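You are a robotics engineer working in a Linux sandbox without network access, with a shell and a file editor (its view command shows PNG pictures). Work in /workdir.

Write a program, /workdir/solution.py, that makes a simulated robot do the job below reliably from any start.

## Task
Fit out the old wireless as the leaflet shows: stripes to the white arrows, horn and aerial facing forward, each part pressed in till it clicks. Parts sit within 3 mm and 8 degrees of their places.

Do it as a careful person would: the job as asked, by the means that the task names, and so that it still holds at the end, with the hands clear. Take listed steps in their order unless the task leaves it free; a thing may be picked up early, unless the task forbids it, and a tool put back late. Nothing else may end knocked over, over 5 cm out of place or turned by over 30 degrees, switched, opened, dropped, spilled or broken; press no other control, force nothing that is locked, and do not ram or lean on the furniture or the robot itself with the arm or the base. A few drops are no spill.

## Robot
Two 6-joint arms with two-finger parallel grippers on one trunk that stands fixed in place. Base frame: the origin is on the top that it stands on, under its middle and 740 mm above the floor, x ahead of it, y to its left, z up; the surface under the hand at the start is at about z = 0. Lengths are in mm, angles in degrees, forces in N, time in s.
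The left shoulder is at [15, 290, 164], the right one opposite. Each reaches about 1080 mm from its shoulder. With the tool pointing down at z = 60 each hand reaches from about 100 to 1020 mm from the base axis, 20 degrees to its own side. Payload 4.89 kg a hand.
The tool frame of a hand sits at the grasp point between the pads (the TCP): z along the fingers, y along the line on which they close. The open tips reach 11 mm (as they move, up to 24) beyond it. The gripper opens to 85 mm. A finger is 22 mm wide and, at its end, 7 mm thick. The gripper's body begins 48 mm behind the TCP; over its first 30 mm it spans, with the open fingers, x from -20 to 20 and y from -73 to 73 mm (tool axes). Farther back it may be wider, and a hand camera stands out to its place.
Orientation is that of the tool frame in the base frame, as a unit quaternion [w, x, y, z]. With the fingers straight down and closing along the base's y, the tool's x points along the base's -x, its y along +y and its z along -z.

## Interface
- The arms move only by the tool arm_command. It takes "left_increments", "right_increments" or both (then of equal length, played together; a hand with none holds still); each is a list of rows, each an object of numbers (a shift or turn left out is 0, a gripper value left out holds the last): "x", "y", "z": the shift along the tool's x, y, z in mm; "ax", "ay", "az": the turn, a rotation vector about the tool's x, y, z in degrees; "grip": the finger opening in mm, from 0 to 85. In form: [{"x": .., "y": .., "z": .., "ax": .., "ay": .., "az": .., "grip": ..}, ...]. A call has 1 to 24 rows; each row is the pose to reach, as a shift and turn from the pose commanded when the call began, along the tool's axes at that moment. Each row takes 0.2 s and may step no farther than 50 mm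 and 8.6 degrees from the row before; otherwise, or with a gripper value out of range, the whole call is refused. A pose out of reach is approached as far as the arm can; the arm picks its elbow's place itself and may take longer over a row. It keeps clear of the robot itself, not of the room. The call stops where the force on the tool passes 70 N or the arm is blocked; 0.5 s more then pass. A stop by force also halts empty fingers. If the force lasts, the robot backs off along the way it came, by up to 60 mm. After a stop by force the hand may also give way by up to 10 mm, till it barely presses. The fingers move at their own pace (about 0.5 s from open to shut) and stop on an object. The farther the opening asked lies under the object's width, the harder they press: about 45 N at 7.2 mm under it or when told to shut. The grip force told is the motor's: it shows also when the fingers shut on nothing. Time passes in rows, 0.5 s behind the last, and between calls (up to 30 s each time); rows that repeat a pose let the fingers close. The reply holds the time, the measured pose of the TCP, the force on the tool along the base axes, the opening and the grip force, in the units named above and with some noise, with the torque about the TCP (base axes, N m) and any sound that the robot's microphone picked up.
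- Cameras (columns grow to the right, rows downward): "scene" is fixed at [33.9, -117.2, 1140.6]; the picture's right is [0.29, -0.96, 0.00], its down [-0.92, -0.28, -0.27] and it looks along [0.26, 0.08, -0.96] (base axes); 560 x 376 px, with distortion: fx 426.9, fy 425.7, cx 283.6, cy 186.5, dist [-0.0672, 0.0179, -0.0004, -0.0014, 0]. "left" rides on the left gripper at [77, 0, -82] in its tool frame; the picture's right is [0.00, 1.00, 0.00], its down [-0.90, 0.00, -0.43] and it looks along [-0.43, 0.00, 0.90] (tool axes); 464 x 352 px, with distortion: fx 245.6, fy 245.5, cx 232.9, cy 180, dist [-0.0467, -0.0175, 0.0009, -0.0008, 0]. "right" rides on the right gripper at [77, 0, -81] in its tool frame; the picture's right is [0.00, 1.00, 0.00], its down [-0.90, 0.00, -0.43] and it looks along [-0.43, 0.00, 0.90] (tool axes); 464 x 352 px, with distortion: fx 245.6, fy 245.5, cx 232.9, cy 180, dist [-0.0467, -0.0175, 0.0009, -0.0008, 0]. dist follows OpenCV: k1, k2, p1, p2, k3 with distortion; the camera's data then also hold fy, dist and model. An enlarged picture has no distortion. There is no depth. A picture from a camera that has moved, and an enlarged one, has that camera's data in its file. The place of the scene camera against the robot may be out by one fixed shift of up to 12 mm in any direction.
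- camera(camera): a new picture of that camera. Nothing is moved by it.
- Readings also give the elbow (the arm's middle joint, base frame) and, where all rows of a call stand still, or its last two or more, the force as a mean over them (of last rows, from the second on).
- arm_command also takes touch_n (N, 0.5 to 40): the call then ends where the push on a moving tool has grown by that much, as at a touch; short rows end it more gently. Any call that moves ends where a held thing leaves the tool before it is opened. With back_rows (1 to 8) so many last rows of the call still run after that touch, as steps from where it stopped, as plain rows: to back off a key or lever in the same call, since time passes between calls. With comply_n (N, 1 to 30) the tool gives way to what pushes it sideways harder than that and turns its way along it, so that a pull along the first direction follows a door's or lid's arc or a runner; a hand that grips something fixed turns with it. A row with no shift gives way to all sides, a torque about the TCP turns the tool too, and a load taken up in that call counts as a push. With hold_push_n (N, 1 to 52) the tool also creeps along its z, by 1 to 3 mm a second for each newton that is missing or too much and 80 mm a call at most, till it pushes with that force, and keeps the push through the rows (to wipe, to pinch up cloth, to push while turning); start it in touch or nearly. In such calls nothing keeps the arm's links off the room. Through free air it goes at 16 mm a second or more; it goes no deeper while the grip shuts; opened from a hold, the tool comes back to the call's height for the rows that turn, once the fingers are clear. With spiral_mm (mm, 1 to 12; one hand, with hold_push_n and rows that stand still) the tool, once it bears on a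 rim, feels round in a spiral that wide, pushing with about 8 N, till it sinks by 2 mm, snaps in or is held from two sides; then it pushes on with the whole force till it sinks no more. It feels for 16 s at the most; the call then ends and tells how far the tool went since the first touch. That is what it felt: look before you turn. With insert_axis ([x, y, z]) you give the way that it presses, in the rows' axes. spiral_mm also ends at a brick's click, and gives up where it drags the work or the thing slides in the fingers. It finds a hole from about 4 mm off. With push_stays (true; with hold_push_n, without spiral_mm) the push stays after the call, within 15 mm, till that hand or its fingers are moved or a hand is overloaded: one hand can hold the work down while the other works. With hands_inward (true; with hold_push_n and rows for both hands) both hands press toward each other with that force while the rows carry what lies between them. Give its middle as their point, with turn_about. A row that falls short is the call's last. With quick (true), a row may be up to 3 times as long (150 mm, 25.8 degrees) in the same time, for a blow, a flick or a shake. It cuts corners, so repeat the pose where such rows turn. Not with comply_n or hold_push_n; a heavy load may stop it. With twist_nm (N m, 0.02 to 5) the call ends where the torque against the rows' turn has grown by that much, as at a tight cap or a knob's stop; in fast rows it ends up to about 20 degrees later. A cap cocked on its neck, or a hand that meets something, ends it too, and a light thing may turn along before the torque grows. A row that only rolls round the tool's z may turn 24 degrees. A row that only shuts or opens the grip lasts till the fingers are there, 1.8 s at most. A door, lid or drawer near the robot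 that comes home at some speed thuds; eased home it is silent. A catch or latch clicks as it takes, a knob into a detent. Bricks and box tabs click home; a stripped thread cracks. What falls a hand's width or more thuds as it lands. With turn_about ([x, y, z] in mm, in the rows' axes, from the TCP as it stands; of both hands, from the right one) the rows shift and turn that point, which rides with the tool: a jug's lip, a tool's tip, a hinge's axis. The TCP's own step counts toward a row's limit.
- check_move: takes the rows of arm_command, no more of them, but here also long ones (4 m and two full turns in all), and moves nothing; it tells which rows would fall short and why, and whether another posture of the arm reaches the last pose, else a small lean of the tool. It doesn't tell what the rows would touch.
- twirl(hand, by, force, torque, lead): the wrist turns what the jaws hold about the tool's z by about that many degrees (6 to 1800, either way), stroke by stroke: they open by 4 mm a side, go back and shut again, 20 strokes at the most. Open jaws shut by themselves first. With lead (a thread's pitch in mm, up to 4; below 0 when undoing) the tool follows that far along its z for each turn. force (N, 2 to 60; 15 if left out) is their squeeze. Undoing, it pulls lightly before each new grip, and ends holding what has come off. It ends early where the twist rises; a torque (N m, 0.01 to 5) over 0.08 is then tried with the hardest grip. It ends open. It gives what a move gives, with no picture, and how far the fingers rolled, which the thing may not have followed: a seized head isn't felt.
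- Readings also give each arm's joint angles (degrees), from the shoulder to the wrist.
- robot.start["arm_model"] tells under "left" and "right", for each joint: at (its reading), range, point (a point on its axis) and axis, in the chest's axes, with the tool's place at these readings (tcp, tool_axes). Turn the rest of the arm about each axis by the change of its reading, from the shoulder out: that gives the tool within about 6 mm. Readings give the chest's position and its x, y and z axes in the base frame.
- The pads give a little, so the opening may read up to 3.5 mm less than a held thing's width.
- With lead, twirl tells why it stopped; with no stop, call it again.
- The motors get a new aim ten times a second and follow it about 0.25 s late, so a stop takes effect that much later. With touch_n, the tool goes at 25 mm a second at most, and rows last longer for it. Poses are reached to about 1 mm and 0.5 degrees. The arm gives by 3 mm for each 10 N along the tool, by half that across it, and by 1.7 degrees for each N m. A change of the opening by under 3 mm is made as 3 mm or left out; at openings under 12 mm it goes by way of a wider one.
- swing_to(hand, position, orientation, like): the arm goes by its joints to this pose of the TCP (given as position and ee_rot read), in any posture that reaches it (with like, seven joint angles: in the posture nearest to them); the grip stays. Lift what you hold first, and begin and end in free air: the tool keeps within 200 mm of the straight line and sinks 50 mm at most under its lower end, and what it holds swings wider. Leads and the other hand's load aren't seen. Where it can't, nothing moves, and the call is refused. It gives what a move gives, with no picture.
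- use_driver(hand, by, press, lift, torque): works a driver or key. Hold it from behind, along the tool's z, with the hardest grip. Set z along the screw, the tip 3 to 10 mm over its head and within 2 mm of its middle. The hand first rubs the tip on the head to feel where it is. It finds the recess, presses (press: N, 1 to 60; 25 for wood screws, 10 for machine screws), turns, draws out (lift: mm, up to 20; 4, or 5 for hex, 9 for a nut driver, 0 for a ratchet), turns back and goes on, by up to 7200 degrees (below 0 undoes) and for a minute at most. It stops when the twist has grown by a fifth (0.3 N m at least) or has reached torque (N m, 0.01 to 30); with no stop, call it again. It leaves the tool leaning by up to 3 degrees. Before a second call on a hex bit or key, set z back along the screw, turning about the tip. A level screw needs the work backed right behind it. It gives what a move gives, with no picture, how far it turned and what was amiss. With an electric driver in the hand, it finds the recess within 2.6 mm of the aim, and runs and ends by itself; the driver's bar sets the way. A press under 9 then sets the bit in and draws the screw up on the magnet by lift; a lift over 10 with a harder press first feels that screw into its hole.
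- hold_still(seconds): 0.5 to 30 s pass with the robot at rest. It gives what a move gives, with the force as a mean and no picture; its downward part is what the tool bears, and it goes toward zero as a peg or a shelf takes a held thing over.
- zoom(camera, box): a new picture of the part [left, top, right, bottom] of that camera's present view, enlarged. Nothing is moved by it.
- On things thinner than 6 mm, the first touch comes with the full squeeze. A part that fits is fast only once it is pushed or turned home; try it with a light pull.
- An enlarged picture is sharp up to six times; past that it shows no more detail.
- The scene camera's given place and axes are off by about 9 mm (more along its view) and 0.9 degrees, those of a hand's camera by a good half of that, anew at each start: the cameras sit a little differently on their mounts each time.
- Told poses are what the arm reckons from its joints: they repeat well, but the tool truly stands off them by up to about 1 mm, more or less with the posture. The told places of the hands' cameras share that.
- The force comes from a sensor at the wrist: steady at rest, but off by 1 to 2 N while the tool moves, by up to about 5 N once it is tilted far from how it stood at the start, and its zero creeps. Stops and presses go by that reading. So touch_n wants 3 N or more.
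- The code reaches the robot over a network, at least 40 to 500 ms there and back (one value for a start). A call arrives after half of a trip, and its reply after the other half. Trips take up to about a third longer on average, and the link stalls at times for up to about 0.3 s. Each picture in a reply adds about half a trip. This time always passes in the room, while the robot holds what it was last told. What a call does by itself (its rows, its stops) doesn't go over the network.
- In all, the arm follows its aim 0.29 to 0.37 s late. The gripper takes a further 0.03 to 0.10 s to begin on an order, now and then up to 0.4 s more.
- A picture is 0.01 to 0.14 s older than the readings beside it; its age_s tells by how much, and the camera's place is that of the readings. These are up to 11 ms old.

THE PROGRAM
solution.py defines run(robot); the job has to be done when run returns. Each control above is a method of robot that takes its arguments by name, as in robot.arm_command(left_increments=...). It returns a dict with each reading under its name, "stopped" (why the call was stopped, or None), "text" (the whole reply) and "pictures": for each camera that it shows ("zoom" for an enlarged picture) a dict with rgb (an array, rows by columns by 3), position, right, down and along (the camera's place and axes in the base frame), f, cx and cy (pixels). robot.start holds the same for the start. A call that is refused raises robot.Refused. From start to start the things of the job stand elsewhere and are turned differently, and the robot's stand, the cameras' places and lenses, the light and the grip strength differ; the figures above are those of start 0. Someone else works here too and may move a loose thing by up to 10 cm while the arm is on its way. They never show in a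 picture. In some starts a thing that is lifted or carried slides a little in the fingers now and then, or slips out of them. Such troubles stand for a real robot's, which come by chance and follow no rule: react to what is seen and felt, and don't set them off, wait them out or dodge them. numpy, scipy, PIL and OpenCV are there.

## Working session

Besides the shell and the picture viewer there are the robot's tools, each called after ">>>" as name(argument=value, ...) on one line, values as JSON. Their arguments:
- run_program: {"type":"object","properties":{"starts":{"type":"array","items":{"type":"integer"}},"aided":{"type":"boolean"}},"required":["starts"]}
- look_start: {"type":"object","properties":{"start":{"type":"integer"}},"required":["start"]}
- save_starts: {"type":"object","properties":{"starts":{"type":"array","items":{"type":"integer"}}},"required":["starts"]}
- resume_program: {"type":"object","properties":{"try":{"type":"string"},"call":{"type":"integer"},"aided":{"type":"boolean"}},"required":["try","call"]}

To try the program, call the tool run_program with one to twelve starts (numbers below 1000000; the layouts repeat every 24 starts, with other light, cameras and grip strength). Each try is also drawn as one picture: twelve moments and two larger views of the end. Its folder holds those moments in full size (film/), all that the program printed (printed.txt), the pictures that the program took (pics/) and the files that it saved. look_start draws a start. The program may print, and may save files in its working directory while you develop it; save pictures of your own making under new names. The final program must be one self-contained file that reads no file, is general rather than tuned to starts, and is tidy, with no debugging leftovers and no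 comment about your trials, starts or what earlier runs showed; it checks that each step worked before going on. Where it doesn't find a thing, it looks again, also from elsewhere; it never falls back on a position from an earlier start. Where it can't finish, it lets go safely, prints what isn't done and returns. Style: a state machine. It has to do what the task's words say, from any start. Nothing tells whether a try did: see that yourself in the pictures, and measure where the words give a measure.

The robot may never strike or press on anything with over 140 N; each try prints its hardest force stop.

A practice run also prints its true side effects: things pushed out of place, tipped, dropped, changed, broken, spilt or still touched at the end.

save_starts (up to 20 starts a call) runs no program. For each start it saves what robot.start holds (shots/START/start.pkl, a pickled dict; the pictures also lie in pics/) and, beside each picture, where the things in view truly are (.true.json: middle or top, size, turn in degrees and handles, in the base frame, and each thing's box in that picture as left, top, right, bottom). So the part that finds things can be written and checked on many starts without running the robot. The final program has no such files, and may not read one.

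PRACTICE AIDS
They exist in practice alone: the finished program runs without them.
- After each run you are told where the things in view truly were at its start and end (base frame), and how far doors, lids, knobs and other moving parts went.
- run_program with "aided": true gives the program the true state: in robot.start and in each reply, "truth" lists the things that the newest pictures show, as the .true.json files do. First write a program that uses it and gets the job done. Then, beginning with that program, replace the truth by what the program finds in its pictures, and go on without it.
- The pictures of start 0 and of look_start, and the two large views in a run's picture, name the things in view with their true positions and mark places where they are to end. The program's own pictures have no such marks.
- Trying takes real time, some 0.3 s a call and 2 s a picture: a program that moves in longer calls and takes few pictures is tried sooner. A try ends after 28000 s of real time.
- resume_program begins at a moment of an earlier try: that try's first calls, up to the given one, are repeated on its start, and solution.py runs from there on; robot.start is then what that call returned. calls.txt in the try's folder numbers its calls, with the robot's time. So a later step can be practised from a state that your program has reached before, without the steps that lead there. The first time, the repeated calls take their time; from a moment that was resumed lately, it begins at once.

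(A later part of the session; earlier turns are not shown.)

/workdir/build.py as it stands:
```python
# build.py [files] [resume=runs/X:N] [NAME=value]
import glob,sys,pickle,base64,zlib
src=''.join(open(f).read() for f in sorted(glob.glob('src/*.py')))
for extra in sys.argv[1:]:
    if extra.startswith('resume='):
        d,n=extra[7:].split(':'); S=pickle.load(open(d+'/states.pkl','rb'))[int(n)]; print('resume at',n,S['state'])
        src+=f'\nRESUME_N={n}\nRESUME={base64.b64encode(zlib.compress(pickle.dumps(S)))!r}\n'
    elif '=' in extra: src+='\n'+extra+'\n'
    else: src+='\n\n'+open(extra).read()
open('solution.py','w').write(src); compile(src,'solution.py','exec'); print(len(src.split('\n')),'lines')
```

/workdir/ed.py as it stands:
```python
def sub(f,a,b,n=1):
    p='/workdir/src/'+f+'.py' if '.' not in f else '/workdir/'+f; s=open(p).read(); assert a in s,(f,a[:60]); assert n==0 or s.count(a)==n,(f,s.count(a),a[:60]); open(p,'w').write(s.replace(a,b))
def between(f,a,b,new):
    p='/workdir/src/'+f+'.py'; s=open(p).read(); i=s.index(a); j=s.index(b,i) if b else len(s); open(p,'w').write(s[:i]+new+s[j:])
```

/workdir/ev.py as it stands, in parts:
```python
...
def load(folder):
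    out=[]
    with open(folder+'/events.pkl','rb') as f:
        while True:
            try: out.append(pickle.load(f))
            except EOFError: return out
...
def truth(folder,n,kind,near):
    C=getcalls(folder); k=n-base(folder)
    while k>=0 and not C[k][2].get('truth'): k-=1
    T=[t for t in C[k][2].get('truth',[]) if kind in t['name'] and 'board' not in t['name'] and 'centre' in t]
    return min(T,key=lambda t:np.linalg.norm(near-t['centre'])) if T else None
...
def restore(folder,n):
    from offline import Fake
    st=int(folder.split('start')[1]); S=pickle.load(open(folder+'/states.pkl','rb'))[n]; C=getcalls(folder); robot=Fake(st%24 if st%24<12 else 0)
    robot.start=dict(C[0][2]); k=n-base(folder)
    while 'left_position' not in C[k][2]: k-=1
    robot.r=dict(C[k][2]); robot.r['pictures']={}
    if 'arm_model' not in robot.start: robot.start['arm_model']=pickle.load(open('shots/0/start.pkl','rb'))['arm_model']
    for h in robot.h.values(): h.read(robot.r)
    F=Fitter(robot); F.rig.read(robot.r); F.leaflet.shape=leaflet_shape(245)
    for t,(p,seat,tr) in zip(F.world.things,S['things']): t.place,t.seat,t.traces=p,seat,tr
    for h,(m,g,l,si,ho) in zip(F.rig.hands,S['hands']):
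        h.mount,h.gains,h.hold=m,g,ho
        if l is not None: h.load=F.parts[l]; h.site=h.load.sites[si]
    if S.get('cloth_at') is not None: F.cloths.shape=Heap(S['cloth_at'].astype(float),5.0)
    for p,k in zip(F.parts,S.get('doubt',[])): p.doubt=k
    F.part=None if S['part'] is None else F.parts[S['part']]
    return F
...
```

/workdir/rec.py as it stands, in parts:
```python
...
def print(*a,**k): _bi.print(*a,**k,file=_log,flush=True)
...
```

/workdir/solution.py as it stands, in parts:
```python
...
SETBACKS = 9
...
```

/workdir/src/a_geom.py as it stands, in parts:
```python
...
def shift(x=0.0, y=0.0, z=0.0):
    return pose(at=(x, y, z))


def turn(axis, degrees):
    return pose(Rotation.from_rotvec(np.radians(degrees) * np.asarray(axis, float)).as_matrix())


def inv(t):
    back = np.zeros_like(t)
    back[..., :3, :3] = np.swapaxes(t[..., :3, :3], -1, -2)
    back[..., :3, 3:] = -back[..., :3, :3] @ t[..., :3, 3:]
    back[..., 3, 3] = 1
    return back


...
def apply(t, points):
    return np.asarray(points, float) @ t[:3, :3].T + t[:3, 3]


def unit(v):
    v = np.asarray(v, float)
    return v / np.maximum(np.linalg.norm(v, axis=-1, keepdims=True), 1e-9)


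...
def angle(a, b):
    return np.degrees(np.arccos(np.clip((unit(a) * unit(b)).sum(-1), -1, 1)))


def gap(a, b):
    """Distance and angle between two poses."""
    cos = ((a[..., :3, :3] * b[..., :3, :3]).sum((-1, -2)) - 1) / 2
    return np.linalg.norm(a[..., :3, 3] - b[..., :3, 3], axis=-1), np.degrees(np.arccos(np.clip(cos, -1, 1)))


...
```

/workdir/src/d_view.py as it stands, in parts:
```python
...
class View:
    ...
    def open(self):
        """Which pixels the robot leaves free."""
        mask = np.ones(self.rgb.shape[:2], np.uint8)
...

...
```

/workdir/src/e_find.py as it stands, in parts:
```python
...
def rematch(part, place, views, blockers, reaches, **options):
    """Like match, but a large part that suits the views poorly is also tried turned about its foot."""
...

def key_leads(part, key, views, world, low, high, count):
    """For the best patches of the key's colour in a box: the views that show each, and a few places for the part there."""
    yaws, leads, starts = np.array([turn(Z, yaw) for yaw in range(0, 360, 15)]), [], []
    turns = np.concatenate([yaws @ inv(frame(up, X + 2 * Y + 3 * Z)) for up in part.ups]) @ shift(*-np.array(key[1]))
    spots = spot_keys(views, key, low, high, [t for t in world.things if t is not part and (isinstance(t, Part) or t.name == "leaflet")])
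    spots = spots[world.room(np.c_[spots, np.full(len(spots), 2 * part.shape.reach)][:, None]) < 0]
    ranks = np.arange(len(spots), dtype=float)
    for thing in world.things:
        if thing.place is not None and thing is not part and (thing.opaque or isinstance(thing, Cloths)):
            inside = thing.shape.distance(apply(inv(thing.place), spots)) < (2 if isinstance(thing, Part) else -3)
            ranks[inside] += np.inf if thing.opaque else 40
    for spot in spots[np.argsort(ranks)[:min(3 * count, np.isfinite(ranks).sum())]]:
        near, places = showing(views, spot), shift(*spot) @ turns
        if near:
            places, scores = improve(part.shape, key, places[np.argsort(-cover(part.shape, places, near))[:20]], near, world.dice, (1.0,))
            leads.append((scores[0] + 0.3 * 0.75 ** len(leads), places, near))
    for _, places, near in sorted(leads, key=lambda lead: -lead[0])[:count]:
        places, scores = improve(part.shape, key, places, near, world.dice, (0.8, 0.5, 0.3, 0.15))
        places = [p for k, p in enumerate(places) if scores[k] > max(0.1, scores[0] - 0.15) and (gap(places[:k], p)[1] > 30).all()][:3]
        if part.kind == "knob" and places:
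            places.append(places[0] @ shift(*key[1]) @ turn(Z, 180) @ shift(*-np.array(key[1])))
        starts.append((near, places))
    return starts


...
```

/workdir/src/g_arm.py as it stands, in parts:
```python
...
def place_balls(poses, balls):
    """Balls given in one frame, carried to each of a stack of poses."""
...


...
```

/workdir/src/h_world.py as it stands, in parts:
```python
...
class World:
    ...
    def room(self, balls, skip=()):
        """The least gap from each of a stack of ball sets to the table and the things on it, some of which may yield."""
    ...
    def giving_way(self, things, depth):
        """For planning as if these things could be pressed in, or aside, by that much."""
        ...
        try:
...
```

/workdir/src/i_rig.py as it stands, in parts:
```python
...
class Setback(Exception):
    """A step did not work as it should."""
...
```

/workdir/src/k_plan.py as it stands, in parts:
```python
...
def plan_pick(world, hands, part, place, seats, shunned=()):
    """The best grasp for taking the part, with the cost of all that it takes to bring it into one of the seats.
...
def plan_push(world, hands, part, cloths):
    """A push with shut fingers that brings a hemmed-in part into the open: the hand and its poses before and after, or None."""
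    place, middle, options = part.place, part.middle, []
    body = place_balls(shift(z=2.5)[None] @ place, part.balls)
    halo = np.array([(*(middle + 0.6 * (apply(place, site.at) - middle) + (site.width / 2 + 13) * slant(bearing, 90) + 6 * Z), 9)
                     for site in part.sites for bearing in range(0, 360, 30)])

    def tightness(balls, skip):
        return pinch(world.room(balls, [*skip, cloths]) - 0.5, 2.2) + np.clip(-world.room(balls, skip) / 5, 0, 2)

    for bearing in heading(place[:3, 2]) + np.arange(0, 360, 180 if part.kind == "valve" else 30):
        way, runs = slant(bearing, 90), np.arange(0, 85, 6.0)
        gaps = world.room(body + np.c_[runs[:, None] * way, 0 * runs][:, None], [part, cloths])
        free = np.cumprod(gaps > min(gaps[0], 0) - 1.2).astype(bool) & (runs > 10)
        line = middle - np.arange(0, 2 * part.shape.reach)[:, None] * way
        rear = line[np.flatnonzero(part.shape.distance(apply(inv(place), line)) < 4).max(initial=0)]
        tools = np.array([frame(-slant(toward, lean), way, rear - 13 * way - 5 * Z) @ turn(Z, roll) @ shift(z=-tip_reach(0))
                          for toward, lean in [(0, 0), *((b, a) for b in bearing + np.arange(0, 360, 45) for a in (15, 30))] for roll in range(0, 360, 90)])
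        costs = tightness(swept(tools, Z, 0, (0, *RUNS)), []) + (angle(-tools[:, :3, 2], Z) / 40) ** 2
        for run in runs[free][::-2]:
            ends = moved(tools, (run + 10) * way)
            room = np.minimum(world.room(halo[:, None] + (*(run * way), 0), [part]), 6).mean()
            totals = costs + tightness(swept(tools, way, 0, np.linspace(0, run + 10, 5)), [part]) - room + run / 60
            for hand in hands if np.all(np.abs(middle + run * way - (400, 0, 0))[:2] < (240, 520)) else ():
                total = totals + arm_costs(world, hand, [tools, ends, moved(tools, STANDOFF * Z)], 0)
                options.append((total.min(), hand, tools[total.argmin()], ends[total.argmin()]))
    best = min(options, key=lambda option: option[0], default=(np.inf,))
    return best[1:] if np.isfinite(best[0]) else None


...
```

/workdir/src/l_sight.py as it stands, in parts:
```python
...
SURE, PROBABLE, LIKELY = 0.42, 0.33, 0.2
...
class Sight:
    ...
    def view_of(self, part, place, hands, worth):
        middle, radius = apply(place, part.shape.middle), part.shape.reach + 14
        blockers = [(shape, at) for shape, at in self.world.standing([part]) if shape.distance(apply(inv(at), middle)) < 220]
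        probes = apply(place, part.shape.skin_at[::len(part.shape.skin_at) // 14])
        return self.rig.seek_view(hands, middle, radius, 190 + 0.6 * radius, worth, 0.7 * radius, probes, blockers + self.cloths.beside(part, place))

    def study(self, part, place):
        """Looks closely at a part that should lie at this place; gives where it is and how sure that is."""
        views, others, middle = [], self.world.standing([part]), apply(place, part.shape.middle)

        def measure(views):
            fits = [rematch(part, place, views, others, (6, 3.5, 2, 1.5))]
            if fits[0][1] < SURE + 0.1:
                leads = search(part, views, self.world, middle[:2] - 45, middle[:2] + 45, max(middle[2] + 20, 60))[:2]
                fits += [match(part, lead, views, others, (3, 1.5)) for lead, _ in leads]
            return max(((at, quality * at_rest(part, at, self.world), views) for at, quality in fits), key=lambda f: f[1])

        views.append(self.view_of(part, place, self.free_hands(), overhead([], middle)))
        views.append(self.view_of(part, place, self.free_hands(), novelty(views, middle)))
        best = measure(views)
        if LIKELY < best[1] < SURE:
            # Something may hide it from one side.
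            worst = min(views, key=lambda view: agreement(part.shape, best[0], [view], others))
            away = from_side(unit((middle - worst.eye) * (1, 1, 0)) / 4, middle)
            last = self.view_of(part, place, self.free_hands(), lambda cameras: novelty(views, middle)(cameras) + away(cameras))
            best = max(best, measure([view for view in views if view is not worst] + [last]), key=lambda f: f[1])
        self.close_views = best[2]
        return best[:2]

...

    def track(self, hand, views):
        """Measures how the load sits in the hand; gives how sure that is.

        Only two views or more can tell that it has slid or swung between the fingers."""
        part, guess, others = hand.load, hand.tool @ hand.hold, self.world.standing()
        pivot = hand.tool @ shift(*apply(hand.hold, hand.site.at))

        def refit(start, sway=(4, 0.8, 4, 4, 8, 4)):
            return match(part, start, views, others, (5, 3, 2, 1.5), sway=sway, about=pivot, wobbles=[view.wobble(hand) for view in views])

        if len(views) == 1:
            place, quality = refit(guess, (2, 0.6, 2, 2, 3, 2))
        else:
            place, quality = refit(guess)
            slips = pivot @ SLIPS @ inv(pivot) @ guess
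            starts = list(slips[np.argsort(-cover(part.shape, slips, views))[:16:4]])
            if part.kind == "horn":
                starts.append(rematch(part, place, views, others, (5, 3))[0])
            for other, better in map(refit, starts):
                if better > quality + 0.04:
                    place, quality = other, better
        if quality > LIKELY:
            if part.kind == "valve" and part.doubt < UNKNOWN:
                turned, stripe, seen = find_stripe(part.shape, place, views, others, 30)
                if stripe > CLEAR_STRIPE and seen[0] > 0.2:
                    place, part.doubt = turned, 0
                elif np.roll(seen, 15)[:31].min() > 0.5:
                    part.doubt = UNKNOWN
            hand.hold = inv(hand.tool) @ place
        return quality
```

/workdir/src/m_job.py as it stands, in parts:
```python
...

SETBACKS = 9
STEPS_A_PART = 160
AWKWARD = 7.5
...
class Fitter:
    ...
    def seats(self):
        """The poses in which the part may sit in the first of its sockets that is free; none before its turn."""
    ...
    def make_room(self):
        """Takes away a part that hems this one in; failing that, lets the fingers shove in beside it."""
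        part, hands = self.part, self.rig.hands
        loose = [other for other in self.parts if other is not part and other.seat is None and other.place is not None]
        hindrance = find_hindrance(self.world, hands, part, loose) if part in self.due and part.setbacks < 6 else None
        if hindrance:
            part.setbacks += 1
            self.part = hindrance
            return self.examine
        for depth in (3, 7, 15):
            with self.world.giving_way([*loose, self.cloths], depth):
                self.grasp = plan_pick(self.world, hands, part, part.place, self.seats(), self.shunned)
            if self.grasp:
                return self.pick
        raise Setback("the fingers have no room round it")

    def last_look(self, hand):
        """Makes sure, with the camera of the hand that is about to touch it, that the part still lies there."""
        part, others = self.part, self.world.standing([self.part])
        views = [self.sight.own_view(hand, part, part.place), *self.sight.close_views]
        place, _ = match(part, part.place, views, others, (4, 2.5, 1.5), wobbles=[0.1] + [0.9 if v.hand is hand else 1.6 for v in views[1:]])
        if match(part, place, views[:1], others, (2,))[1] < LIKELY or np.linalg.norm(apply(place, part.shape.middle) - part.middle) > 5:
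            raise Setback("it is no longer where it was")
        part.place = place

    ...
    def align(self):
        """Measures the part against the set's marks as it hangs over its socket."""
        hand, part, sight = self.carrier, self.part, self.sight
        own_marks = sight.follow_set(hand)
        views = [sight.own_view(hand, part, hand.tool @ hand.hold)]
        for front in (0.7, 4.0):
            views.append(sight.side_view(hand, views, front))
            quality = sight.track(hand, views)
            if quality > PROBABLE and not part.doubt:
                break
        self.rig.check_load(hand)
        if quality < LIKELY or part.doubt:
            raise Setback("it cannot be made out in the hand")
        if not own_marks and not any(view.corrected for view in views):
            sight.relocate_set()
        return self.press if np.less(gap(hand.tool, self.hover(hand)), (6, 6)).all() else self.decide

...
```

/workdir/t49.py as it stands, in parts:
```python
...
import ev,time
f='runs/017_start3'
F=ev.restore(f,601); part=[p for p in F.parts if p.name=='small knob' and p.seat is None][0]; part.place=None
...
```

```bash
cd /workdir; cat src/i_rig.py; cat src/h_world.py
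```

```text
# ---------------------------------------------------------------- driving the robot

DOWN = pose(np.diag([-1.0, 1.0, -1.0]))
OUTLOOKS = slant(np.r_[0, np.tile(np.arange(0, 360, 30), 4)], np.r_[0, np.repeat((18, 34, 50, 66), 12)])
ATTITUDES = np.array([turn(Z, yaw) @ DOWN @ turn(Y, pitch) for yaw in range(0, 360, 20) for pitch in (25, 0, -20, -40)])


class Setback(Exception):
    """A step did not work as it should."""


class Rig:
    """The robot's calls, in terms of poses and views."""

    def __init__(self, robot, world):
        self.robot, self.world, self.clicks = robot, world, 0
        self.hands = [Hand(name, robot.start) for name in ("left", "right")]
        self.hands[0].other, self.hands[1].other = self.hands[::-1]
        self.read(robot.start)

    def read(self, reply):
        for hand in self.hands:
            hand.read(reply)
        text = reply.get("text", "")
        self.clicks += sum("snap" in line for line in text.splitlines() if line.startswith("heard"))
        self.world.reserve = min(self.world.reserve + 4 * ("would meet the robot's body" in text), 24)
        return reply

    def command(self, hand, rows, **options):
        return self.read(self.robot.arm_command(**{hand.name + "_increments": rows}, **options))

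    def wait(self, seconds=0.5):
        return self.read(self.robot.hold_still(seconds=seconds))

    def grip(self, hand, width):
        return self.command(hand, [{"grip": float(np.clip(width, 0, 85))}])

    def play(self, hand, tools, **options):
        """Runs through these tool poses and comes to rest; gives the reason for a stop, if any."""
        base = hand.tool
        for first in range(0, len(tools), 24):
            steps = inv(base) @ np.array(tools[first:first + 24])
            numbers = np.c_[steps[:, :3, 3], Rotation.from_matrix(steps[:, :3, :3]).as_rotvec(degrees=True)]
            reply = self.command(hand, [dict(zip(("x", "y", "z", "ax", "ay", "az"), map(float, row))) for row in numbers], **options)
            if reply["stopped"]:
                return reply["stopped"]
            base = base @ steps[-1]
        for _ in range(6):
            before = hand.tool
            if max(gap(before, base)) < 1.2:
                break
            self.wait()
            if max(gap(before, hand.tool)) < 0.4:
                break
        return None

    def glide(self, hand, goal, step=20.0, **options):
        """Moves in a straight line, by step mm a row at most."""
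        far, wide = gap(hand.tool, goal)
        count = int(max(far / step, wide / min(step / 2, 7))) + 1
        return self.play(hand, [blend(hand.tool, goal, (k + 1) / count) for k in range(count)] + [goal], **options)

    def follow(self, hand, path):
        """Moves along joint-space legs, easing into each corner."""
        tools, begin = [], hand.q
        hand.trail = [*hand.trail, begin, *path][-6:]
        error = hand.tool @ inv(hand.arm.tools(begin)[0])
        for end in path:
            line = np.linspace(begin, end, 60)
            poses = error @ hand.arm.tools(line)
            far, wide = gap(poses[1:], poses[:-1])
            effort = np.r_[0, np.cumsum(np.max([far / 36, wide / 7.5, np.abs(end - begin).max() / 59 / 9 + 0 * far], 0) + 1e-6)]
            marks = np.r_[np.linspace(0, effort[-1], int(effort[-1]) + 2)[1:]]
            marks = np.r_[marks[:-1], marks[-1] - 0.3 * marks[0], marks[-1], marks[-1]]
            tools += list(error @ hand.arm.tools(begin + np.interp(marks, effort, np.linspace(0, 1, 60))[:, None] * (end - begin)))
            begin = end
        return self.play(hand, tools)

    def make_way(self, hand, postures):
        """Sends the other arm to rest if it is near any of these postures of the hand and holds nothing."""
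        mine = np.concatenate([hand.balls(q) for q in postures])[None]
        if not hand.other.load and ball_gap(mine, hand.other.balls()[None])[0] < 32:
            self.send_to_rest(hand.other, mine)

    def send_to_rest(self, hand, keep_from, enough=60.0):
        """Brings the arm to the nearest of the resting postures that keep farthest, or far enough, from these balls."""
        rests = RESTS + (0, 0, 0, 0, 0, np.clip(hand.q[5], -120, 120))
        rests = rests[self.world.clearance(hand, rests, hand.other.balls()) > 4]
        gaps = np.array([min(ball_gap(keep_from, hand.balls(q)[None, :-len(hand.arm.column)])[0], enough) for q in rests])
        for k in np.argsort(np.abs(rests - hand.q) @ JOINT_MM - 60 * gaps)[:4]:
            if np.abs(rests[k] - hand.q).max() < 3:
                break
            path = self.world.route(hand, rests[k])
            if path:
                return self.follow(hand, path)
        return None

    def travel(self, hand, goal, then=()):
        """Brings the tool to the goal through free air; then lists the tool poses that it will go on to."""
        q, ok = hand.arm.joints(np.array([goal, *then]))
        if not ok[0]:
            raise Setback("a pose is out of reach")
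        self.make_way(hand, q)
        for attempt in range(4):
            if attempt in (1, 2) and not hand.other.load:
                ends = np.array([hand.q, q[0]])
                lifted, ok = hand.arm.joints(shift(z=130) @ hand.arm.tools(ends))
                way = np.concatenate([np.linspace(*ends, 5), lifted[ok]]) if attempt == 1 else ends
                self.send_to_rest(hand.other, np.concatenate([hand.balls(p) for p in way])[None], 300)
            there = np.less(gap(hand.tool, goal), (4, 2)).all()
            path = not there and self.world.clearance(hand, q[0], hand.other.balls())[0] > -1 and self.world.route(hand, q[0])
            if path:
                stop = self.follow(hand, path)
                self.check_load(hand)
                if stop:
                    self.glide(hand, shift(z=15) @ hand.tool, 6, touch_n=20)
                    raise Setback("something is in the arm's way")
            if np.less(gap(hand.tool, goal), (4, 2)).all():
                return
        if gap(hand.tool, goal)[0] > 8:
            raise Setback("there is no free way")

    def holds(self, hand, site):
        return hand.squeeze > 8 and abs(hand.width + 1 - site.width) < 6

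    def check_load(self, hand):
        if hand.load and not self.holds(hand, hand.site):
            raise Setback("it has slipped in the fingers")

    def look(self, hand, target=None, radius=0.0):
        """A picture from the hand's camera as it stands, enlarged to a ball round the target."""
        camera, box = hand.tool @ CAMERA @ hand.mount, None
        if target is not None:
            x, y, z = apply(inv(camera), target)
            half = np.clip(245.6 * radius * np.linalg.norm([x, y, z]) / max(z, 1) ** 2, 30, 176) * np.array([464 / 352, 1])
            middle = np.clip(np.array([x, y]) * 245.6 / max(z, 1) + (232, 179), half, (464, 352) - half)
            box = [float(v) for v in np.r_[middle - half, middle + half]] if half[1] < 165 else None
        reply = self.robot.zoom(camera=hand.name, box=box) if box else self.robot.camera(camera=hand.name)
        robot = np.concatenate([h.balls(ends=hand_balls(h.width) + (0, 0, 0, 1.5)) for h in self.hands] + [MAST])
        return View(reply["pictures"]["zoom" if box else hand.name], hand, robot)

    def framed(self, hand, cameras, target, radius):
        """Which camera poses have the ball round the target in the picture and clear of the fingers."""
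        local = np.einsum("nji,nj->ni", cameras[:, :3, :3], target - cameras[:, :3, 3])
        size = np.degrees(np.arcsin(np.minimum(radius / np.linalg.norm(local, axis=1), 1)))
        inside = (np.degrees(np.arctan2(np.abs(local[:, :2]), local[:, 2:])) + size[:, None] < (42, 35)).all(1)
        fingers = place_balls(inv(CAMERA)[None], hand.end_balls())[0]
        fingers = fingers[fingers[:, 2] > 35]
        apart = angle(local[:, None], fingers[:, :3]) - np.degrees(np.arcsin(fingers[:, 3] / np.linalg.norm(fingers[:, :3], axis=1)))
        return inside & (apart.min(1) > size)

    def seek_view(self, hands, target, radius, distance, worth, core=None, probes=None, blockers=()):
        """Goes to the free camera pose that is worth most for the way there, and takes a picture of the target.

        The ball of radius core has to be in the picture, and the probe points should not be hidden."""
        target, options = np.asarray(target, float), []
        probes = target[None] if probes is None else probes
        busy = np.concatenate([MAST] + [h.balls(ends=hand_balls(h.width)) if h.load else h.arm.column for h in self.hands])
        hidden = [np.any([behind_balls(busy, probes, eye)] + [shape.hides(place, probes, eye) for shape, place in blockers], 0).mean()
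                  for eye in target + OUTLOOKS * distance]
        scales = np.repeat((1, 1.25, 1.55), len(OUTLOOKS))
        cameras = np.repeat((ATTITUDES @ CAMERA)[None], len(scales), 0)
        cameras[..., :3, 3] = (target + np.tile(OUTLOOKS, (3, 1)) * distance * scales[:, None])[:, None]
        cameras, flaws = cameras.reshape(-1, 4, 4), np.repeat(3 * np.tile(hidden, 3) + 0.6 * (scales - 1), len(ATTITUDES))
        for hand in hands:
            q, ok = hand.arm.joints(cameras @ inv(CAMERA))
            ok[ok] = self.framed(hand, cameras[ok], target, core or radius)
            value = worth(cameras[ok]) - flaws[ok] - np.abs(q[ok] - hand.q) @ JOINT_MM / 3000
            options += [(v, hand, posture, camera[:3, 3]) for v, posture, camera in zip(value, q[ok], cameras[ok])]
        options.sort(key=lambda option: -option[0])
        for first in range(0, min(len(options), 2400), 80):
            good = []
            for hand in hands:
                mine = [option for option in options[first:first + 80] if option[1] is hand]
                postures, others = np.reshape([option[2] for option in mine], (-1, 6)), hand.other.balls()
                now, later = (self.world.clearance(hand, postures, balls) > TRAVEL_GAP + 2 for balls in (others, others if hand.other.load else hand.other.arm.tucked))
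                for (v, _, q, eye), free, links in zip(*(compress(items, later) for items in (mine, now, np.concatenate(hand.arm.link_balls(postures), 1)))):
                    screen = np.concatenate([links, others]) if free and not hand.other.load else links
                    good.append((v - 0.4 * (not free) - 3 * behind_balls(screen, probes, eye).mean(), hand, q))
            for _, hand, q in sorted(good, key=lambda option: -option[0])[:2]:
                try:
                    self.travel(hand, hand.arm.tools(q)[0])
                except Setback:
                    continue
                return self.look(hand, target, radius)
        raise Setback("there is no place to look from")


# ---------------------------------------------------------------- what stands where, and ways between

TRAVEL_GAP = 18.0
TRAVEL_FLOOR = 160.0
LINK_FLOOR = 95.0
SHOULDER_BULGE = 23.0
JOINT_MM = np.array([7.0, 8.0, 6.5, 4.5, 4.5, 1.6])
MAST = np.array([(-0.25 * (z - 100), 0, z, 24) for z in range(100, 900, 30)]
                + [(x, 0, 80, 36) for x in range(-100, 71, 28)] + [(0, 0, 25, 55)], float)


class Hand:
    """One arm as last read, with its camera's mount and the part it holds (at pose hold in the tool frame)."""

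    def __init__(self, name, start):
        self.name, self.arm, self.mount = name, Arm(name, start), np.eye(4)
        self.gains = np.ones(3, np.float32)
        self.other = self.load = self.site = self.hold = None
        self.trail = []

    def read(self, reply):
        w, x, y, z = reply[self.name + "_ee_rot"]
        self.tool = pose(Rotation.from_quat([x, y, z, w]).as_matrix(), reply[self.name + "_position"])
        self.q = np.delete(np.array(reply[self.name + "_joint angles"], float), 2)
        self.width = float(np.clip(reply[self.name + "_width"], 0, 85))
        self.squeeze = reply[self.name + "_finger_force"]
        self.force = np.array(reply[self.name + "_wrist_force"], float)

    def end_balls(self):
        """The gripper and its load as balls in the tool frame."""
        balls = hand_balls(self.width)
        if self.load:
            balls = np.concatenate([balls, place_balls(self.hold[None], self.load.balls)[0]])
        return balls

    def balls(self, q=None, ends=None):
        q = self.q if q is None else q
        ends = place_balls(self.arm.tools(q), self.end_balls() if ends is None else ends)
        return np.concatenate([ends, *self.arm.link_balls(q), self.arm.column[None]], 1)[0]


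class World:
    def __init__(self, things):
        self.things = things
        self.dice = np.random.default_rng(0)
        self.yielding, self.reserve = {}, 0.0

    def standing(self, skip=()):
        """The shapes and places of the things that hide what lies behind them."""
        return [(t.shape, t.place) for t in self.things if t.place is not None and t.opaque and t not in skip]

    def room(self, balls, skip=()):
        """The least gap from each of a stack of ball sets to the table and the things on it, some of which may yield."""
        if balls.size > 400000 and len(balls) > 1:
            return np.concatenate([self.room(half, skip) for half in np.array_split(balls, 2)])
        least = (balls[..., 2] - balls[..., 3]).min(1)
        low, high = (balls[..., :3] - balls[..., 3:]).min(1), (balls[..., :3] + balls[..., 3:]).max(1)
        for thing in (thing for thing in self.things if thing.place is not None and thing not in skip):
            corners = apply(thing.place, thing.shape.corners)
            near = ((low < corners.max(0) + 30) & (high > corners.min(0) - 30)).all(1)
            if near.any():
                least[near] = np.minimum(least[near], thing.shape.gap(thing.place, balls[near]) + self.yielding.get(thing, 0))
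        return np.minimum(least, 30.0)

    @contextmanager
    def giving_way(self, things, depth):
        """For planning as if these things could be pressed in, or aside, by that much."""
        self.yielding = dict.fromkeys(things, depth)
        try:
            yield
        finally:
            self.yielding = {}

    def shoulder_room(self, hand, j1):
        """The gap, five times over, that the low shoulder keeps at these angles; negative if it can't swing there.

        Where it stands too close to something already, the shortest way out counts as free."""
        grid = hand.q[0] + 3.0 * np.arange(-80, 81)
        gaps = 5 * self.room(hand.arm.link_balls(np.c_[grid, np.zeros((len(grid), 5))])[0][:, :4] + (0, 0, 0, SHOULDER_BULGE))
        out = np.argmin(np.abs(grid - hand.q[0]) + 999 * (gaps < TRAVEL_GAP + 4))
        if out != 80:
            gaps[min(out, 79):max(out, 81) + 1] = TRAVEL_GAP + 4
        tight = gaps < TRAVEL_GAP + 2
        barred = np.r_[np.cumsum(tight[80::-1])[:0:-1], np.cumsum(tight[80:])] > 1
        return np.interp(j1, grid, np.where(barred, -9, gaps))

    def arm_room(self, hand, q, ends, others):
        """The least gap that the links keep from everything, and the gripper from the robot, less a reserve."""
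        upper, fore, wrist = hand.arm.link_balls(q)
        ends = place_balls(hand.arm.tools(q), ends)
        body = np.concatenate([MAST, hand.other.arm.column + (0, 0, 0, 11)]) + (0, 0, 0, self.reserve)
        fixed = np.concatenate([body, others])[None]
        own = np.concatenate([upper, np.broadcast_to(hand.arm.column, (len(upper), 4, 4))], 1)
        return np.min([self.room(np.concatenate([fore, wrist], 1)) - 6, self.shoulder_room(hand, q[:, 0]),
                       (wrist[..., 2] - wrist[..., 3]).min(1) - LINK_FLOOR,
                       ball_gap(np.concatenate([upper, fore, wrist, ends], 1), fixed) - 6,
                       ball_gap(np.concatenate([wrist[:, 2:], ends], 1), own) - 10,
                       ball_gap(ends, fore) + 4], 0)

    def clearance(self, hand, q, others, ends=None):
        q, ends = np.atleast_2d(q), hand.end_balls() if ends is None else ends
        return np.minimum(self.room(place_balls(hand.arm.tools(q), ends)), self.arm_room(hand, q, ends, others))

    def way_out(self, hand, start):
        """A chain of postures that leads by small steps from a tight spot into free air; failing that, the spot alone."""
        arm, others, chains = hand.arm, hand.other.balls(), [[start]]
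        gaps, tips = self.clearance(hand, start, others), arm.tools(start)[:, :3, 3]
        least, origin = min(gaps[0] - 1.5, 4), tips[0]
        while len(chains[0]) < 24:
            if gaps[0] > TRAVEL_GAP + 2 and tips[0, 2] > TRAVEL_FLOOR:
                return chains[0]
            before = np.repeat([chain[-1] for chain in chains], 30, 0)
            steps = np.c_[18 * unit(self.dice.normal(0, 1, (len(before), 3))), self.dice.normal(0, 0.04, (len(before), 3))]
            tools = arm.tools(before) @ np.array([nudge(step) for step in steps])
            q, ok = arm.joints(tools)
            gaps, tips = np.minimum(self.clearance(hand, q, others), self.clearance(hand, (q + before) / 2, others)), tools[:, :3, 3]
            worth = np.minimum(gaps, TRAVEL_GAP + 4) + 0.1 * np.minimum(tips[:, 2], 2 * TRAVEL_FLOOR) + 0.08 * np.linalg.norm(tips - origin, axis=1)
            best = [k for k in np.argsort(-worth) if ok[k] and gaps[k] > least and np.abs(q[k] - before[k]).max() < 15][:6]
            if not best:
                break
            chains, gaps, tips = [chains[k // 30] + [q[k]] for k in best], gaps[best], tips[best]
        return [start]

    def route(self, hand, goal):
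        """Joint vectors that lead from where the hand is to the goal, or None."""
        path = self.connect(hand, np.array([hand.q, goal]))
        if not path:
            out, into = self.way_out(hand, hand.q), self.way_out(hand, goal)[::-1]
            between = len(out + into) > 2 and self.connect(hand, np.array([out[-1], into[0]]))
            path = out[1:] + between + into[1:] if between else None
        return path

    def connect(self, hand, ends):
        """Joint vectors that lead through free air from one of two postures to the other, or None."""
        arm, others = hand.arm, hand.other.balls()
        tips = arm.tools(ends)
        tight = np.minimum(self.clearance(hand, ends, others) - 1.5, TRAVEL_GAP)

        def free(q):
            tools = arm.tools(q)
            away = np.array([np.add(*(np.array(gap(tools, tip)) * [[1], [1.5]])) for tip in tips])
            need = np.minimum((tight[:, None] + 0.2 * away).min(0), TRAVEL_GAP)
            at = tools[:, :3, 3]
            high = at[:, 2] > np.minimum((tips[:, 2, 3:] + 0.25 * away).min(0) - 4, TRAVEL_FLOOR)
            inside = ((at > (-60, -720, 0)) & (at < (760, 720, 760))).all(1) & ((at[:, 0] > 60) | (at[:, 2] > 480)) | (away.min(0) < 120)
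            return (self.clearance(hand, q, others) >= need) & high & inside & (arm.allows(q) | (away.min(0) < 30))

        def passable(a, b):
            line = np.linspace(a, b, int(np.abs(b - a) @ JOINT_MM / 22) + 3)
            return (len(line) < 12 or free(line[1::5]).all()) and free(line).all()

        if passable(*ends):
            return [ends[1]]
        lifted = [shift(z=up) @ tip @ shift(z=-back) for tip in tips for up, back in ((50, 0), (0, 50), (110, 0), (60, 60), (190, 0))]
        q, ok = arm.joints(np.array(lifted))
        nodes = np.concatenate([ends, q[ok], np.reshape(hand.trail, (-1, 6))])
        nodes = np.concatenate([ends, nodes[2:][free(nodes[2:])]])
        checked, barred = set(), []
        for spread in (0.4, 0.8, 1.3):
            share = self.dice.random((120, 1))
            q = ends[0] * (1 - share) + ends[1] * share + self.dice.normal(0, spread, (120, 6)) * (25, 18, 25, 25, 20, 40) - (0, 6, 8, 8, 0, 0)
            q = q[arm.allows(q)]
            nodes = np.concatenate([nodes, q[free(q)][:22]])
            cost = np.linalg.norm((nodes[:, None] - nodes) * JOINT_MM, axis=-1) + 120
            for i, j in barred:
                cost[i, j] = cost[j, i] = 0
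            while len(checked) < 500 * spread:
                before = dijkstra(cost, indices=0, return_predecessors=True)[1]
                if before[1] < 0:
                    break
                path = [1]
                while path[0]:
                    path.insert(0, before[path[0]])
                for i, j in zip(path, path[1:]):
                    if (i, j) not in checked:
                        checked.add((i, j))
                        if not passable(nodes[i], nodes[j]):
                            cost[i, j] = cost[j, i] = 0
                            barred.append((i, j))
                            break
                else:
                    return list(nodes[path[1:]])
        return None
```

```bash
cd /workdir; cp -r src src_bak3; cat > x1.py <<'E'
from ed import *
sub('src/l_sight.py','''        probes = apply(place, part.shape.skin_at[::len(part.shape.skin_at) // 14])
''','''        foot = part.shape.skin_at[np.abs(part.shape.skin_at[:, 2] - part.plunge - 7) < 7]
        probes = apply(place, np.concatenate([part.shape.skin_at[::len(part.shape.skin_at) // 10], foot[::len(foot) // 6]]))
''')
sub('src/l_sight.py','''    def track(self, hand, views):
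        """Measures how the load sits in the hand; gives how sure that is.

        Only two views or more can tell that it has slid or swung between the fingers."""''','''    def track(self, hand, views, caution=0.001):
        """Measures how the load sits in the hand; gives how sure that is.

        Only two views or more can tell that it has slid or swung between the fingers; each degree takes some proof."""''')
between('src/l_sight.py','''            if part.kind == "horn":
                starts.append''','''        if quality > LIKELY:
            if part.kind == "valve" and part.doubt''','''            if part.kind == "horn":
                starts.append(rematch(part, place, views, others, (5, 3))[0])
            if part.kind == "coil":
                ring = shift(*part.keys[0][1])
                starts += [place @ ring @ turn(Y, swing) @ inv(ring) for swing in (-45, -30, -15, 15, 30, 45)]
            other, better = max(map(refit, starts), key=lambda f: f[1] - min(caution * gap(f[0], place)[1], 0.15))
            if better > quality + 0.04 + min(caution * gap(other, place)[1], 0.15):
                place, quality = other, better
''')
sub('src/m_job.py','''            quality = sight.track(hand, views)
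            if quality > PROBABLE and not part.doubt:''','''            quality = sight.track(hand, views, 0.004)
            if quality > PROBABLE and not part.doubt:''')
sub('src/e_find.py','''def key_leads(''','''def surfaced(part, place, world):
    """The place of a lying valve, tipped and raised as little as it takes to be no longer sunk into the furniture."""
    if part.kind != "valve" or angle(place[:3, 2], Z) < 45:
        return place
    base, level = shift(*apply(place, part.keys[0][1])), unit(np.cross(place[:3, 2], Z))
    tips, lifts = np.mgrid[-4:13:1.0, 0:3.1:0.5].reshape(2, -1)
    places = np.array([shift(z=lift) @ base @ turn(level, tip) @ inv(base) @ place for tip, lift in zip(tips, lifts)])
    skin = np.c_[part.shape.skin_at, np.zeros(len(part.shape.skin_at))][part.shape.skin_at[:, 2] > 11]
    sunk = -world.room(place_balls(places, skin), [t for t in world.things if isinstance(t, Part) or not t.opaque])
    return places[np.argmin((tips / 5) ** 2 + (lifts / 1.5) ** 2 + (np.maximum(sunk - 0.4, 0) / 0.5) ** 2)]


def key_leads(''')
sub('src/l_sight.py','''        self.close_views = best[2]
        return best[:2]''','''        self.close_views = best[2]
        return surfaced(part, best[0], self.world), best[1]''')
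sub('src/m_job.py','''            raise Setback("it is no longer where it was")
        part.place = place''','''            raise Setback("it is no longer where it was")
        part.place = surfaced(part, place, self.world)''')
sub('src/m_job.py','SETBACKS = 9\nSTEPS_A_PART = 160','SETBACKS = 14\nSTEPS_A_PART = 240')
sub('src/h_world.py','''        """For planning as if these things could be pressed in, or aside, by that much."""
        self.yielding = dict.fromkeys(things, depth)''','''        """For planning as if these things could be pressed in, or aside, by that much, and the others be brushed."""
        self.yielding = {thing: depth if thing in things else brush for thing in self.things}''')
sub('src/h_world.py','def giving_way(self, things, depth):','def giving_way(self, things, depth, brush=0.0):')
sub('src/m_job.py','''        for depth in (3, 7, 15):
            with self.world.giving_way([*loose, self.cloths], depth):''','''        for depth in (1, 3, 7, 15):
            with self.world.giving_way([*loose, self.cloths], depth, 1.0):''')
sub('src/k_plan.py','min(gaps[0], 0) - 1.2)','min(gaps[0], 0) - 2.5)')
E
python x1.py; grep -n "def turn" -A6 src/a_geom.py; cat > t52.py <<'E'
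from ev import *
import time
for f,ns in (('runs/017_start0',(204,227,257,334,382)),('runs/017_start3',(259,264)),('runs/017_start10',(199,227)),('runs/017_start6',(199,))):
    S=pickle.load(open(f+'/states.pkl','rb'))
    for e in load(f):
        if e['name']=='study' and e['n'] in ns:
            F=restore(f,min(k for k in S if k>=e['n'])); part=F.part; p=surfaced(part,e['after'],F.world); t=truth(f,e['n'],'valve',apply(p,part.shape.middle)); part.place=p
            t0=time.time(); g=plan_pick(F.world,F.rig.hands,part,p,F.seats()); pl=plan_push(F.world,F.rig.hands,part,F.cloths)
            with F.world.giving_way([],1,1.0): g2=plan_pick(F.world,F.rig.hands,part,p,F.seats())
            print(f[-7:],e['n'],[(apply(x,part.shape.middle)-t['centre']).round(1).tolist()+[round(angle(x[:3,2],Z))] for x in (e['after'],p)],t['tilt'],'grasp',g and (round(g.cost,1),part.sites.index(g.site)),'brush',g2 and (round(g2.cost,1),part.sites.index(g2.site)),'push',pl and (pl[2]-pl[1])[:2,3].round(),round(time.time()-t0))
E
export OMP_NUM_THREADS=1 OPENBLAS_NUM_THREADS=1; python t52.py
```

```text
30:def turn(axis, degrees):
31-    return pose(Rotation.from_rotvec(np.radians(degrees) * np.asarray(axis, float)).as_matrix())
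32-
33-
34-def inv(t):
35-    back = np.zeros_like(t)
36-    back[..., :3, :3] = np.swapaxes(t[..., :3, :3], -1, -2)Traceback (most recent call last):
  File "/workdir/x1.py", line 13, in <module>
    between('src/l_sight.py','''            if part.kind == "horn":
    ~~~~~~~^^^^^^^^^^^^^^^^^^^^^^^^^^^^^^^^^^^^^^^^^^^^^^^^^^^^^^^^
                    starts.append''','''        if quality > LIKELY:
                    ^^^^^^^^^^^^^^^^^^^^^^^^^^^^^^^^^^^^^^^^^^^^^^^^
    ...<7 lines>...
                    place, quality = other, better
                    ^^^^^^^^^^^^^^^^^^^^^^^^^^^^^^
    ''')
    ^^^^
  File "/workdir/ed.py", line 4, in between
    p='/workdir/src/'+f+'.py'; s=open(p).read(); i=s.index(a); j=s.index(b,i) if b else len(s); open(p,'w').write(s[:i]+new+s[j:])
                                 ~~~~^^^
FileNotFoundError: [Errno 2] No such file or directory: '/workdir/src/src/l_sight.py.py'
Traceback (most recent call last):
  File "/workdir/t52.py", line 7, in <module>
    F=restore(f,min(k for k in S if k>=e['n'])); part=F.part; p=surfaced(part,e['after'],F.world); t=truth(f,e['n'],'valve',apply(p,part.shape.middle)); part.place=p
                                                                ^^^^^^^^
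NameError: name 'surfaced' is not defined
```

```bash
cd /workdir; cat ed.py; diff -r src src_bak3 | head; sed -i "s#'src/\([a-z_]*\)\.py'#'\1'#g" x1.py; python x1.py && diff -r src src_bak3 | grep -c '^[<>]'; export OMP_NUM_THREADS=1 OPENBLAS_NUM_THREADS=1; python t52.py
```

```text
def sub(f,a,b,n=1):
    p='/workdir/src/'+f+'.py' if '.' not in f else '/workdir/'+f; s=open(p).read(); assert a in s,(f,a[:60]); assert n==0 or s.count(a)==n,(f,s.count(a),a[:60]); open(p,'w').write(s.replace(a,b))
def between(f,a,b,new):
    p='/workdir/src/'+f+'.py'; s=open(p).read(); i=s.index(a); j=s.index(b,i) if b else len(s); open(p,'w').write(s[:i]+new+s[j:])
diff -r src/l_sight.py src_bak3/l_sight.py
43,44c43
<         foot = part.shape.skin_at[np.abs(part.shape.skin_at[:, 2] - part.plunge - 7) < 7]
<         probes = apply(place, np.concatenate([part.shape.skin_at[::len(part.shape.skin_at) // 10], foot[::len(foot) // 6]]))
---
>         probes = apply(place, part.shape.skin_at[::len(part.shape.skin_at) // 14])
172c171
<     def track(self, hand, views, caution=0.001):
---
>     def track(self, hand, views):Traceback (most recent call last):
  File "/workdir/x1.py", line 2, in <module>
    sub('l_sight','''        probes = apply(place, part.shape.skin_at[::len(part.shape.skin_at) // 14])
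    ~~~^^^^^^^^^^^^^^^^^^^^^^^^^^^^^^^^^^^^^^^^^^^^^^^^^^^^^^^^^^^^^^^^^^^^^^^^^^^^^^^^^^^^^^^^^^^^^^^^
    ''','''        foot = part.shape.skin_at[np.abs(part.shape.skin_at[:, 2] - part.plunge - 7) < 7]
    ^^^^^^^^^^^^^^^^^^^^^^^^^^^^^^^^^^^^^^^^^^^^^^^^^^^^^^^^^^^^^^^^^^^^^^^^^^^^^^^^^^^^^^^^^^^^^^^^
            probes = apply(place, np.concatenate([part.shape.skin_at[::len(part.shape.skin_at) // 10], foot[::len(foot) // 6]]))
            ^^^^^^^^^^^^^^^^^^^^^^^^^^^^^^^^^^^^^^^^^^^^^^^^^^^^^^^^^^^^^^^^^^^^^^^^^^^^^^^^^^^^^^^^^^^^^^^^^^^^^^^^^^^^^^^^^^^^
    ''')
    ^^^^
  File "/workdir/ed.py", line 2, in sub
    p='/workdir/src/'+f+'.py' if '.' not in f else '/workdir/'+f; s=open(p).read(); assert a in s,(f,a[:60]); assert n==0 or s.count(a)==n,(f,s.count(a),a[:60]); open(p,'w').write(s.replace(a,b))
                                                                                           ^^^^^^
AssertionError: ('l_sight', '        probes = apply(place, part.shape.skin_at[::len(part.')
Traceback (most recent call last):
  File "/workdir/t52.py", line 7, in <module>
    F=restore(f,min(k for k in S if k>=e['n'])); part=F.part; p=surfaced(part,e['after'],F.world); t=truth(f,e['n'],'valve',apply(p,part.shape.middle)); part.place=p
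                                                                ^^^^^^^^
NameError: name 'surfaced' is not defined
```

```bash
cd /workdir; cp src_bak3/*.py src/; python x1.py && diff -r src src_bak3 | grep -c '^[<>]'; export OMP_NUM_THREADS=1 OPENBLAS_NUM_THREADS=1; python t52.py
```

```text
50
_start0 204 [[0.9, -2.0, -3.3, 95], [0.9, -1.9, 0.5, 87]] 86 grasp (np.float64(4.0), 0) brush (np.float64(3.7), 0) push [ -1. -28.] 5
_start0 227 [[0.0, -0.5, -3.3, 90], [0.0, -0.6, 0.2, 85]] 86 grasp None brush None push [ -0. -28.] 5
_start0 257 [[0.7, -0.7, -4.4, 91], [0.7, -0.8, -0.9, 86]] 86 grasp None brush None push [  2. -28.] 5
_start0 334 [[0.3, -3.4, -6.9, 95], [0.3, -3.4, -2.7, 86]] 86 grasp None brush None push [  2. -22.] 5
_start0 382 [[-0.1, -1.2, -3.3, 97], [-0.2, -1.0, 1.1, 90]] 93 grasp (np.float64(6.0), 2) brush (np.float64(5.2), 2) push [  3. -22.] 17
_start3 259 [[0.5, -0.4, -2.1, 86], [0.5, -0.4, -1.1, 86]] 85 grasp (np.float64(8.0), 2) brush (np.float64(7.7), 2) push [22. -3.] 9
_start3 264 [[0.3, -0.4, -2.4, 86], [0.3, -0.4, -0.9, 86]] 85 grasp (np.float64(8.1), 2) brush (np.float64(7.7), 2) push [28. -3.] 9
start10 199 [[-0.6, 0.2, -1.4, 87], [-0.7, 0.2, -0.1, 85]] 86 grasp None brush None push [-94.   2.] 4
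start10 227 [[0.4, -0.5, -1.6, 86], [0.4, -0.5, -0.2, 84]] 86 grasp None brush None push [-94.   2.] 4
_start6 199 [[-0.5, 0.1, -1.2, 87], [-0.5, 0.1, 0.1, 85]] 86 grasp (np.float64(13.6), 0) brush (np.float64(8.3), 0) push [-16.  80.] 10
```

```bash
cd /workdir; export OMP_NUM_THREADS=1 OPENBLAS_NUM_THREADS=1
timeout 500 python -u t41.py 7 2>&1 | tail -30 | cut -c1-150; python build.py rec.py; python -m pyflakes solution.py 2>&1 | head; sed -n 80,120p rec.py | cut -c1-240
```

```text
== 7 sim 854 calls 295 cpu 87  
radio valve@51/9 
radio valve@92/16 push !radio valve: it had to be pushed clear first 
radio valve@176/27 push !radio valve: it had to be pushed clear first              
horn@730/79 hand_over 
aerial@803/85 !The wireless is fitted out.
2615 lines
python3.13: No module named pyflakes
        for h,(m,g,l,si,ho) in zip(F.rig.hands,S['hands']):
            h.mount,h.gains,h.hold=m,g,ho
            if l is not None: h.load=F.parts[l]; h.site=h.load.sites[si]
        F.part=None if S['part'] is None else F.parts[S['part']]
        _more(F,S)
        if 'RESUME_HOOK' in globals(): state=RESUME_HOOK(F) or state
    try:
        while state:
            nm=state.__name__; g=F.grasp; extra=''
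            if nm in('choose','decide','survey','recover','inspect','scrutinise'): states[REC.n]=dict(_state(F),state=nm); _pk.dump(states,open('states.pkl','wb'))
            if nm in('pick','carry','hand_over'):
                T=g.tool(F.part.place if nm=='pick' else g.seat); extra=f"{g.hand.name} site {F.part.sites.index(g.site)} depth {apply(g.hold,g.site.at)[2]:.0f} cost {g.cost:.1f} lean {angle(-T[:3,2],Z):.0f} open {g.opening:.0f} w {g.hand.o
            if nm not in('choose','decide','check','inspect','align','release'): print(f"[{REC.n} {REC.t:.0f}s] {nm.upper()} {F.part.name if F.part and nm in('examine','seek') else ''}{extra}")
            if nm=='choose' and sum(p.seat is not None for p in F.parts)>=globals().get('STOP_AFTER',99): break
            state=F.step(state)
    except Exception: print(_tb.format_exc()); _bi.print(_tb.format_exc()[-300:])
    _bi.print('MB',__import__('resource').getrusage(0).ru_maxrss//1024,'cpu',round(_tm.process_time()-t0),'sim',REC.t,'calls',REC.n,'setbacks',[p.setbacks for p in F.parts],'fitted',sum(p.seat is not None for p in F.parts))
```

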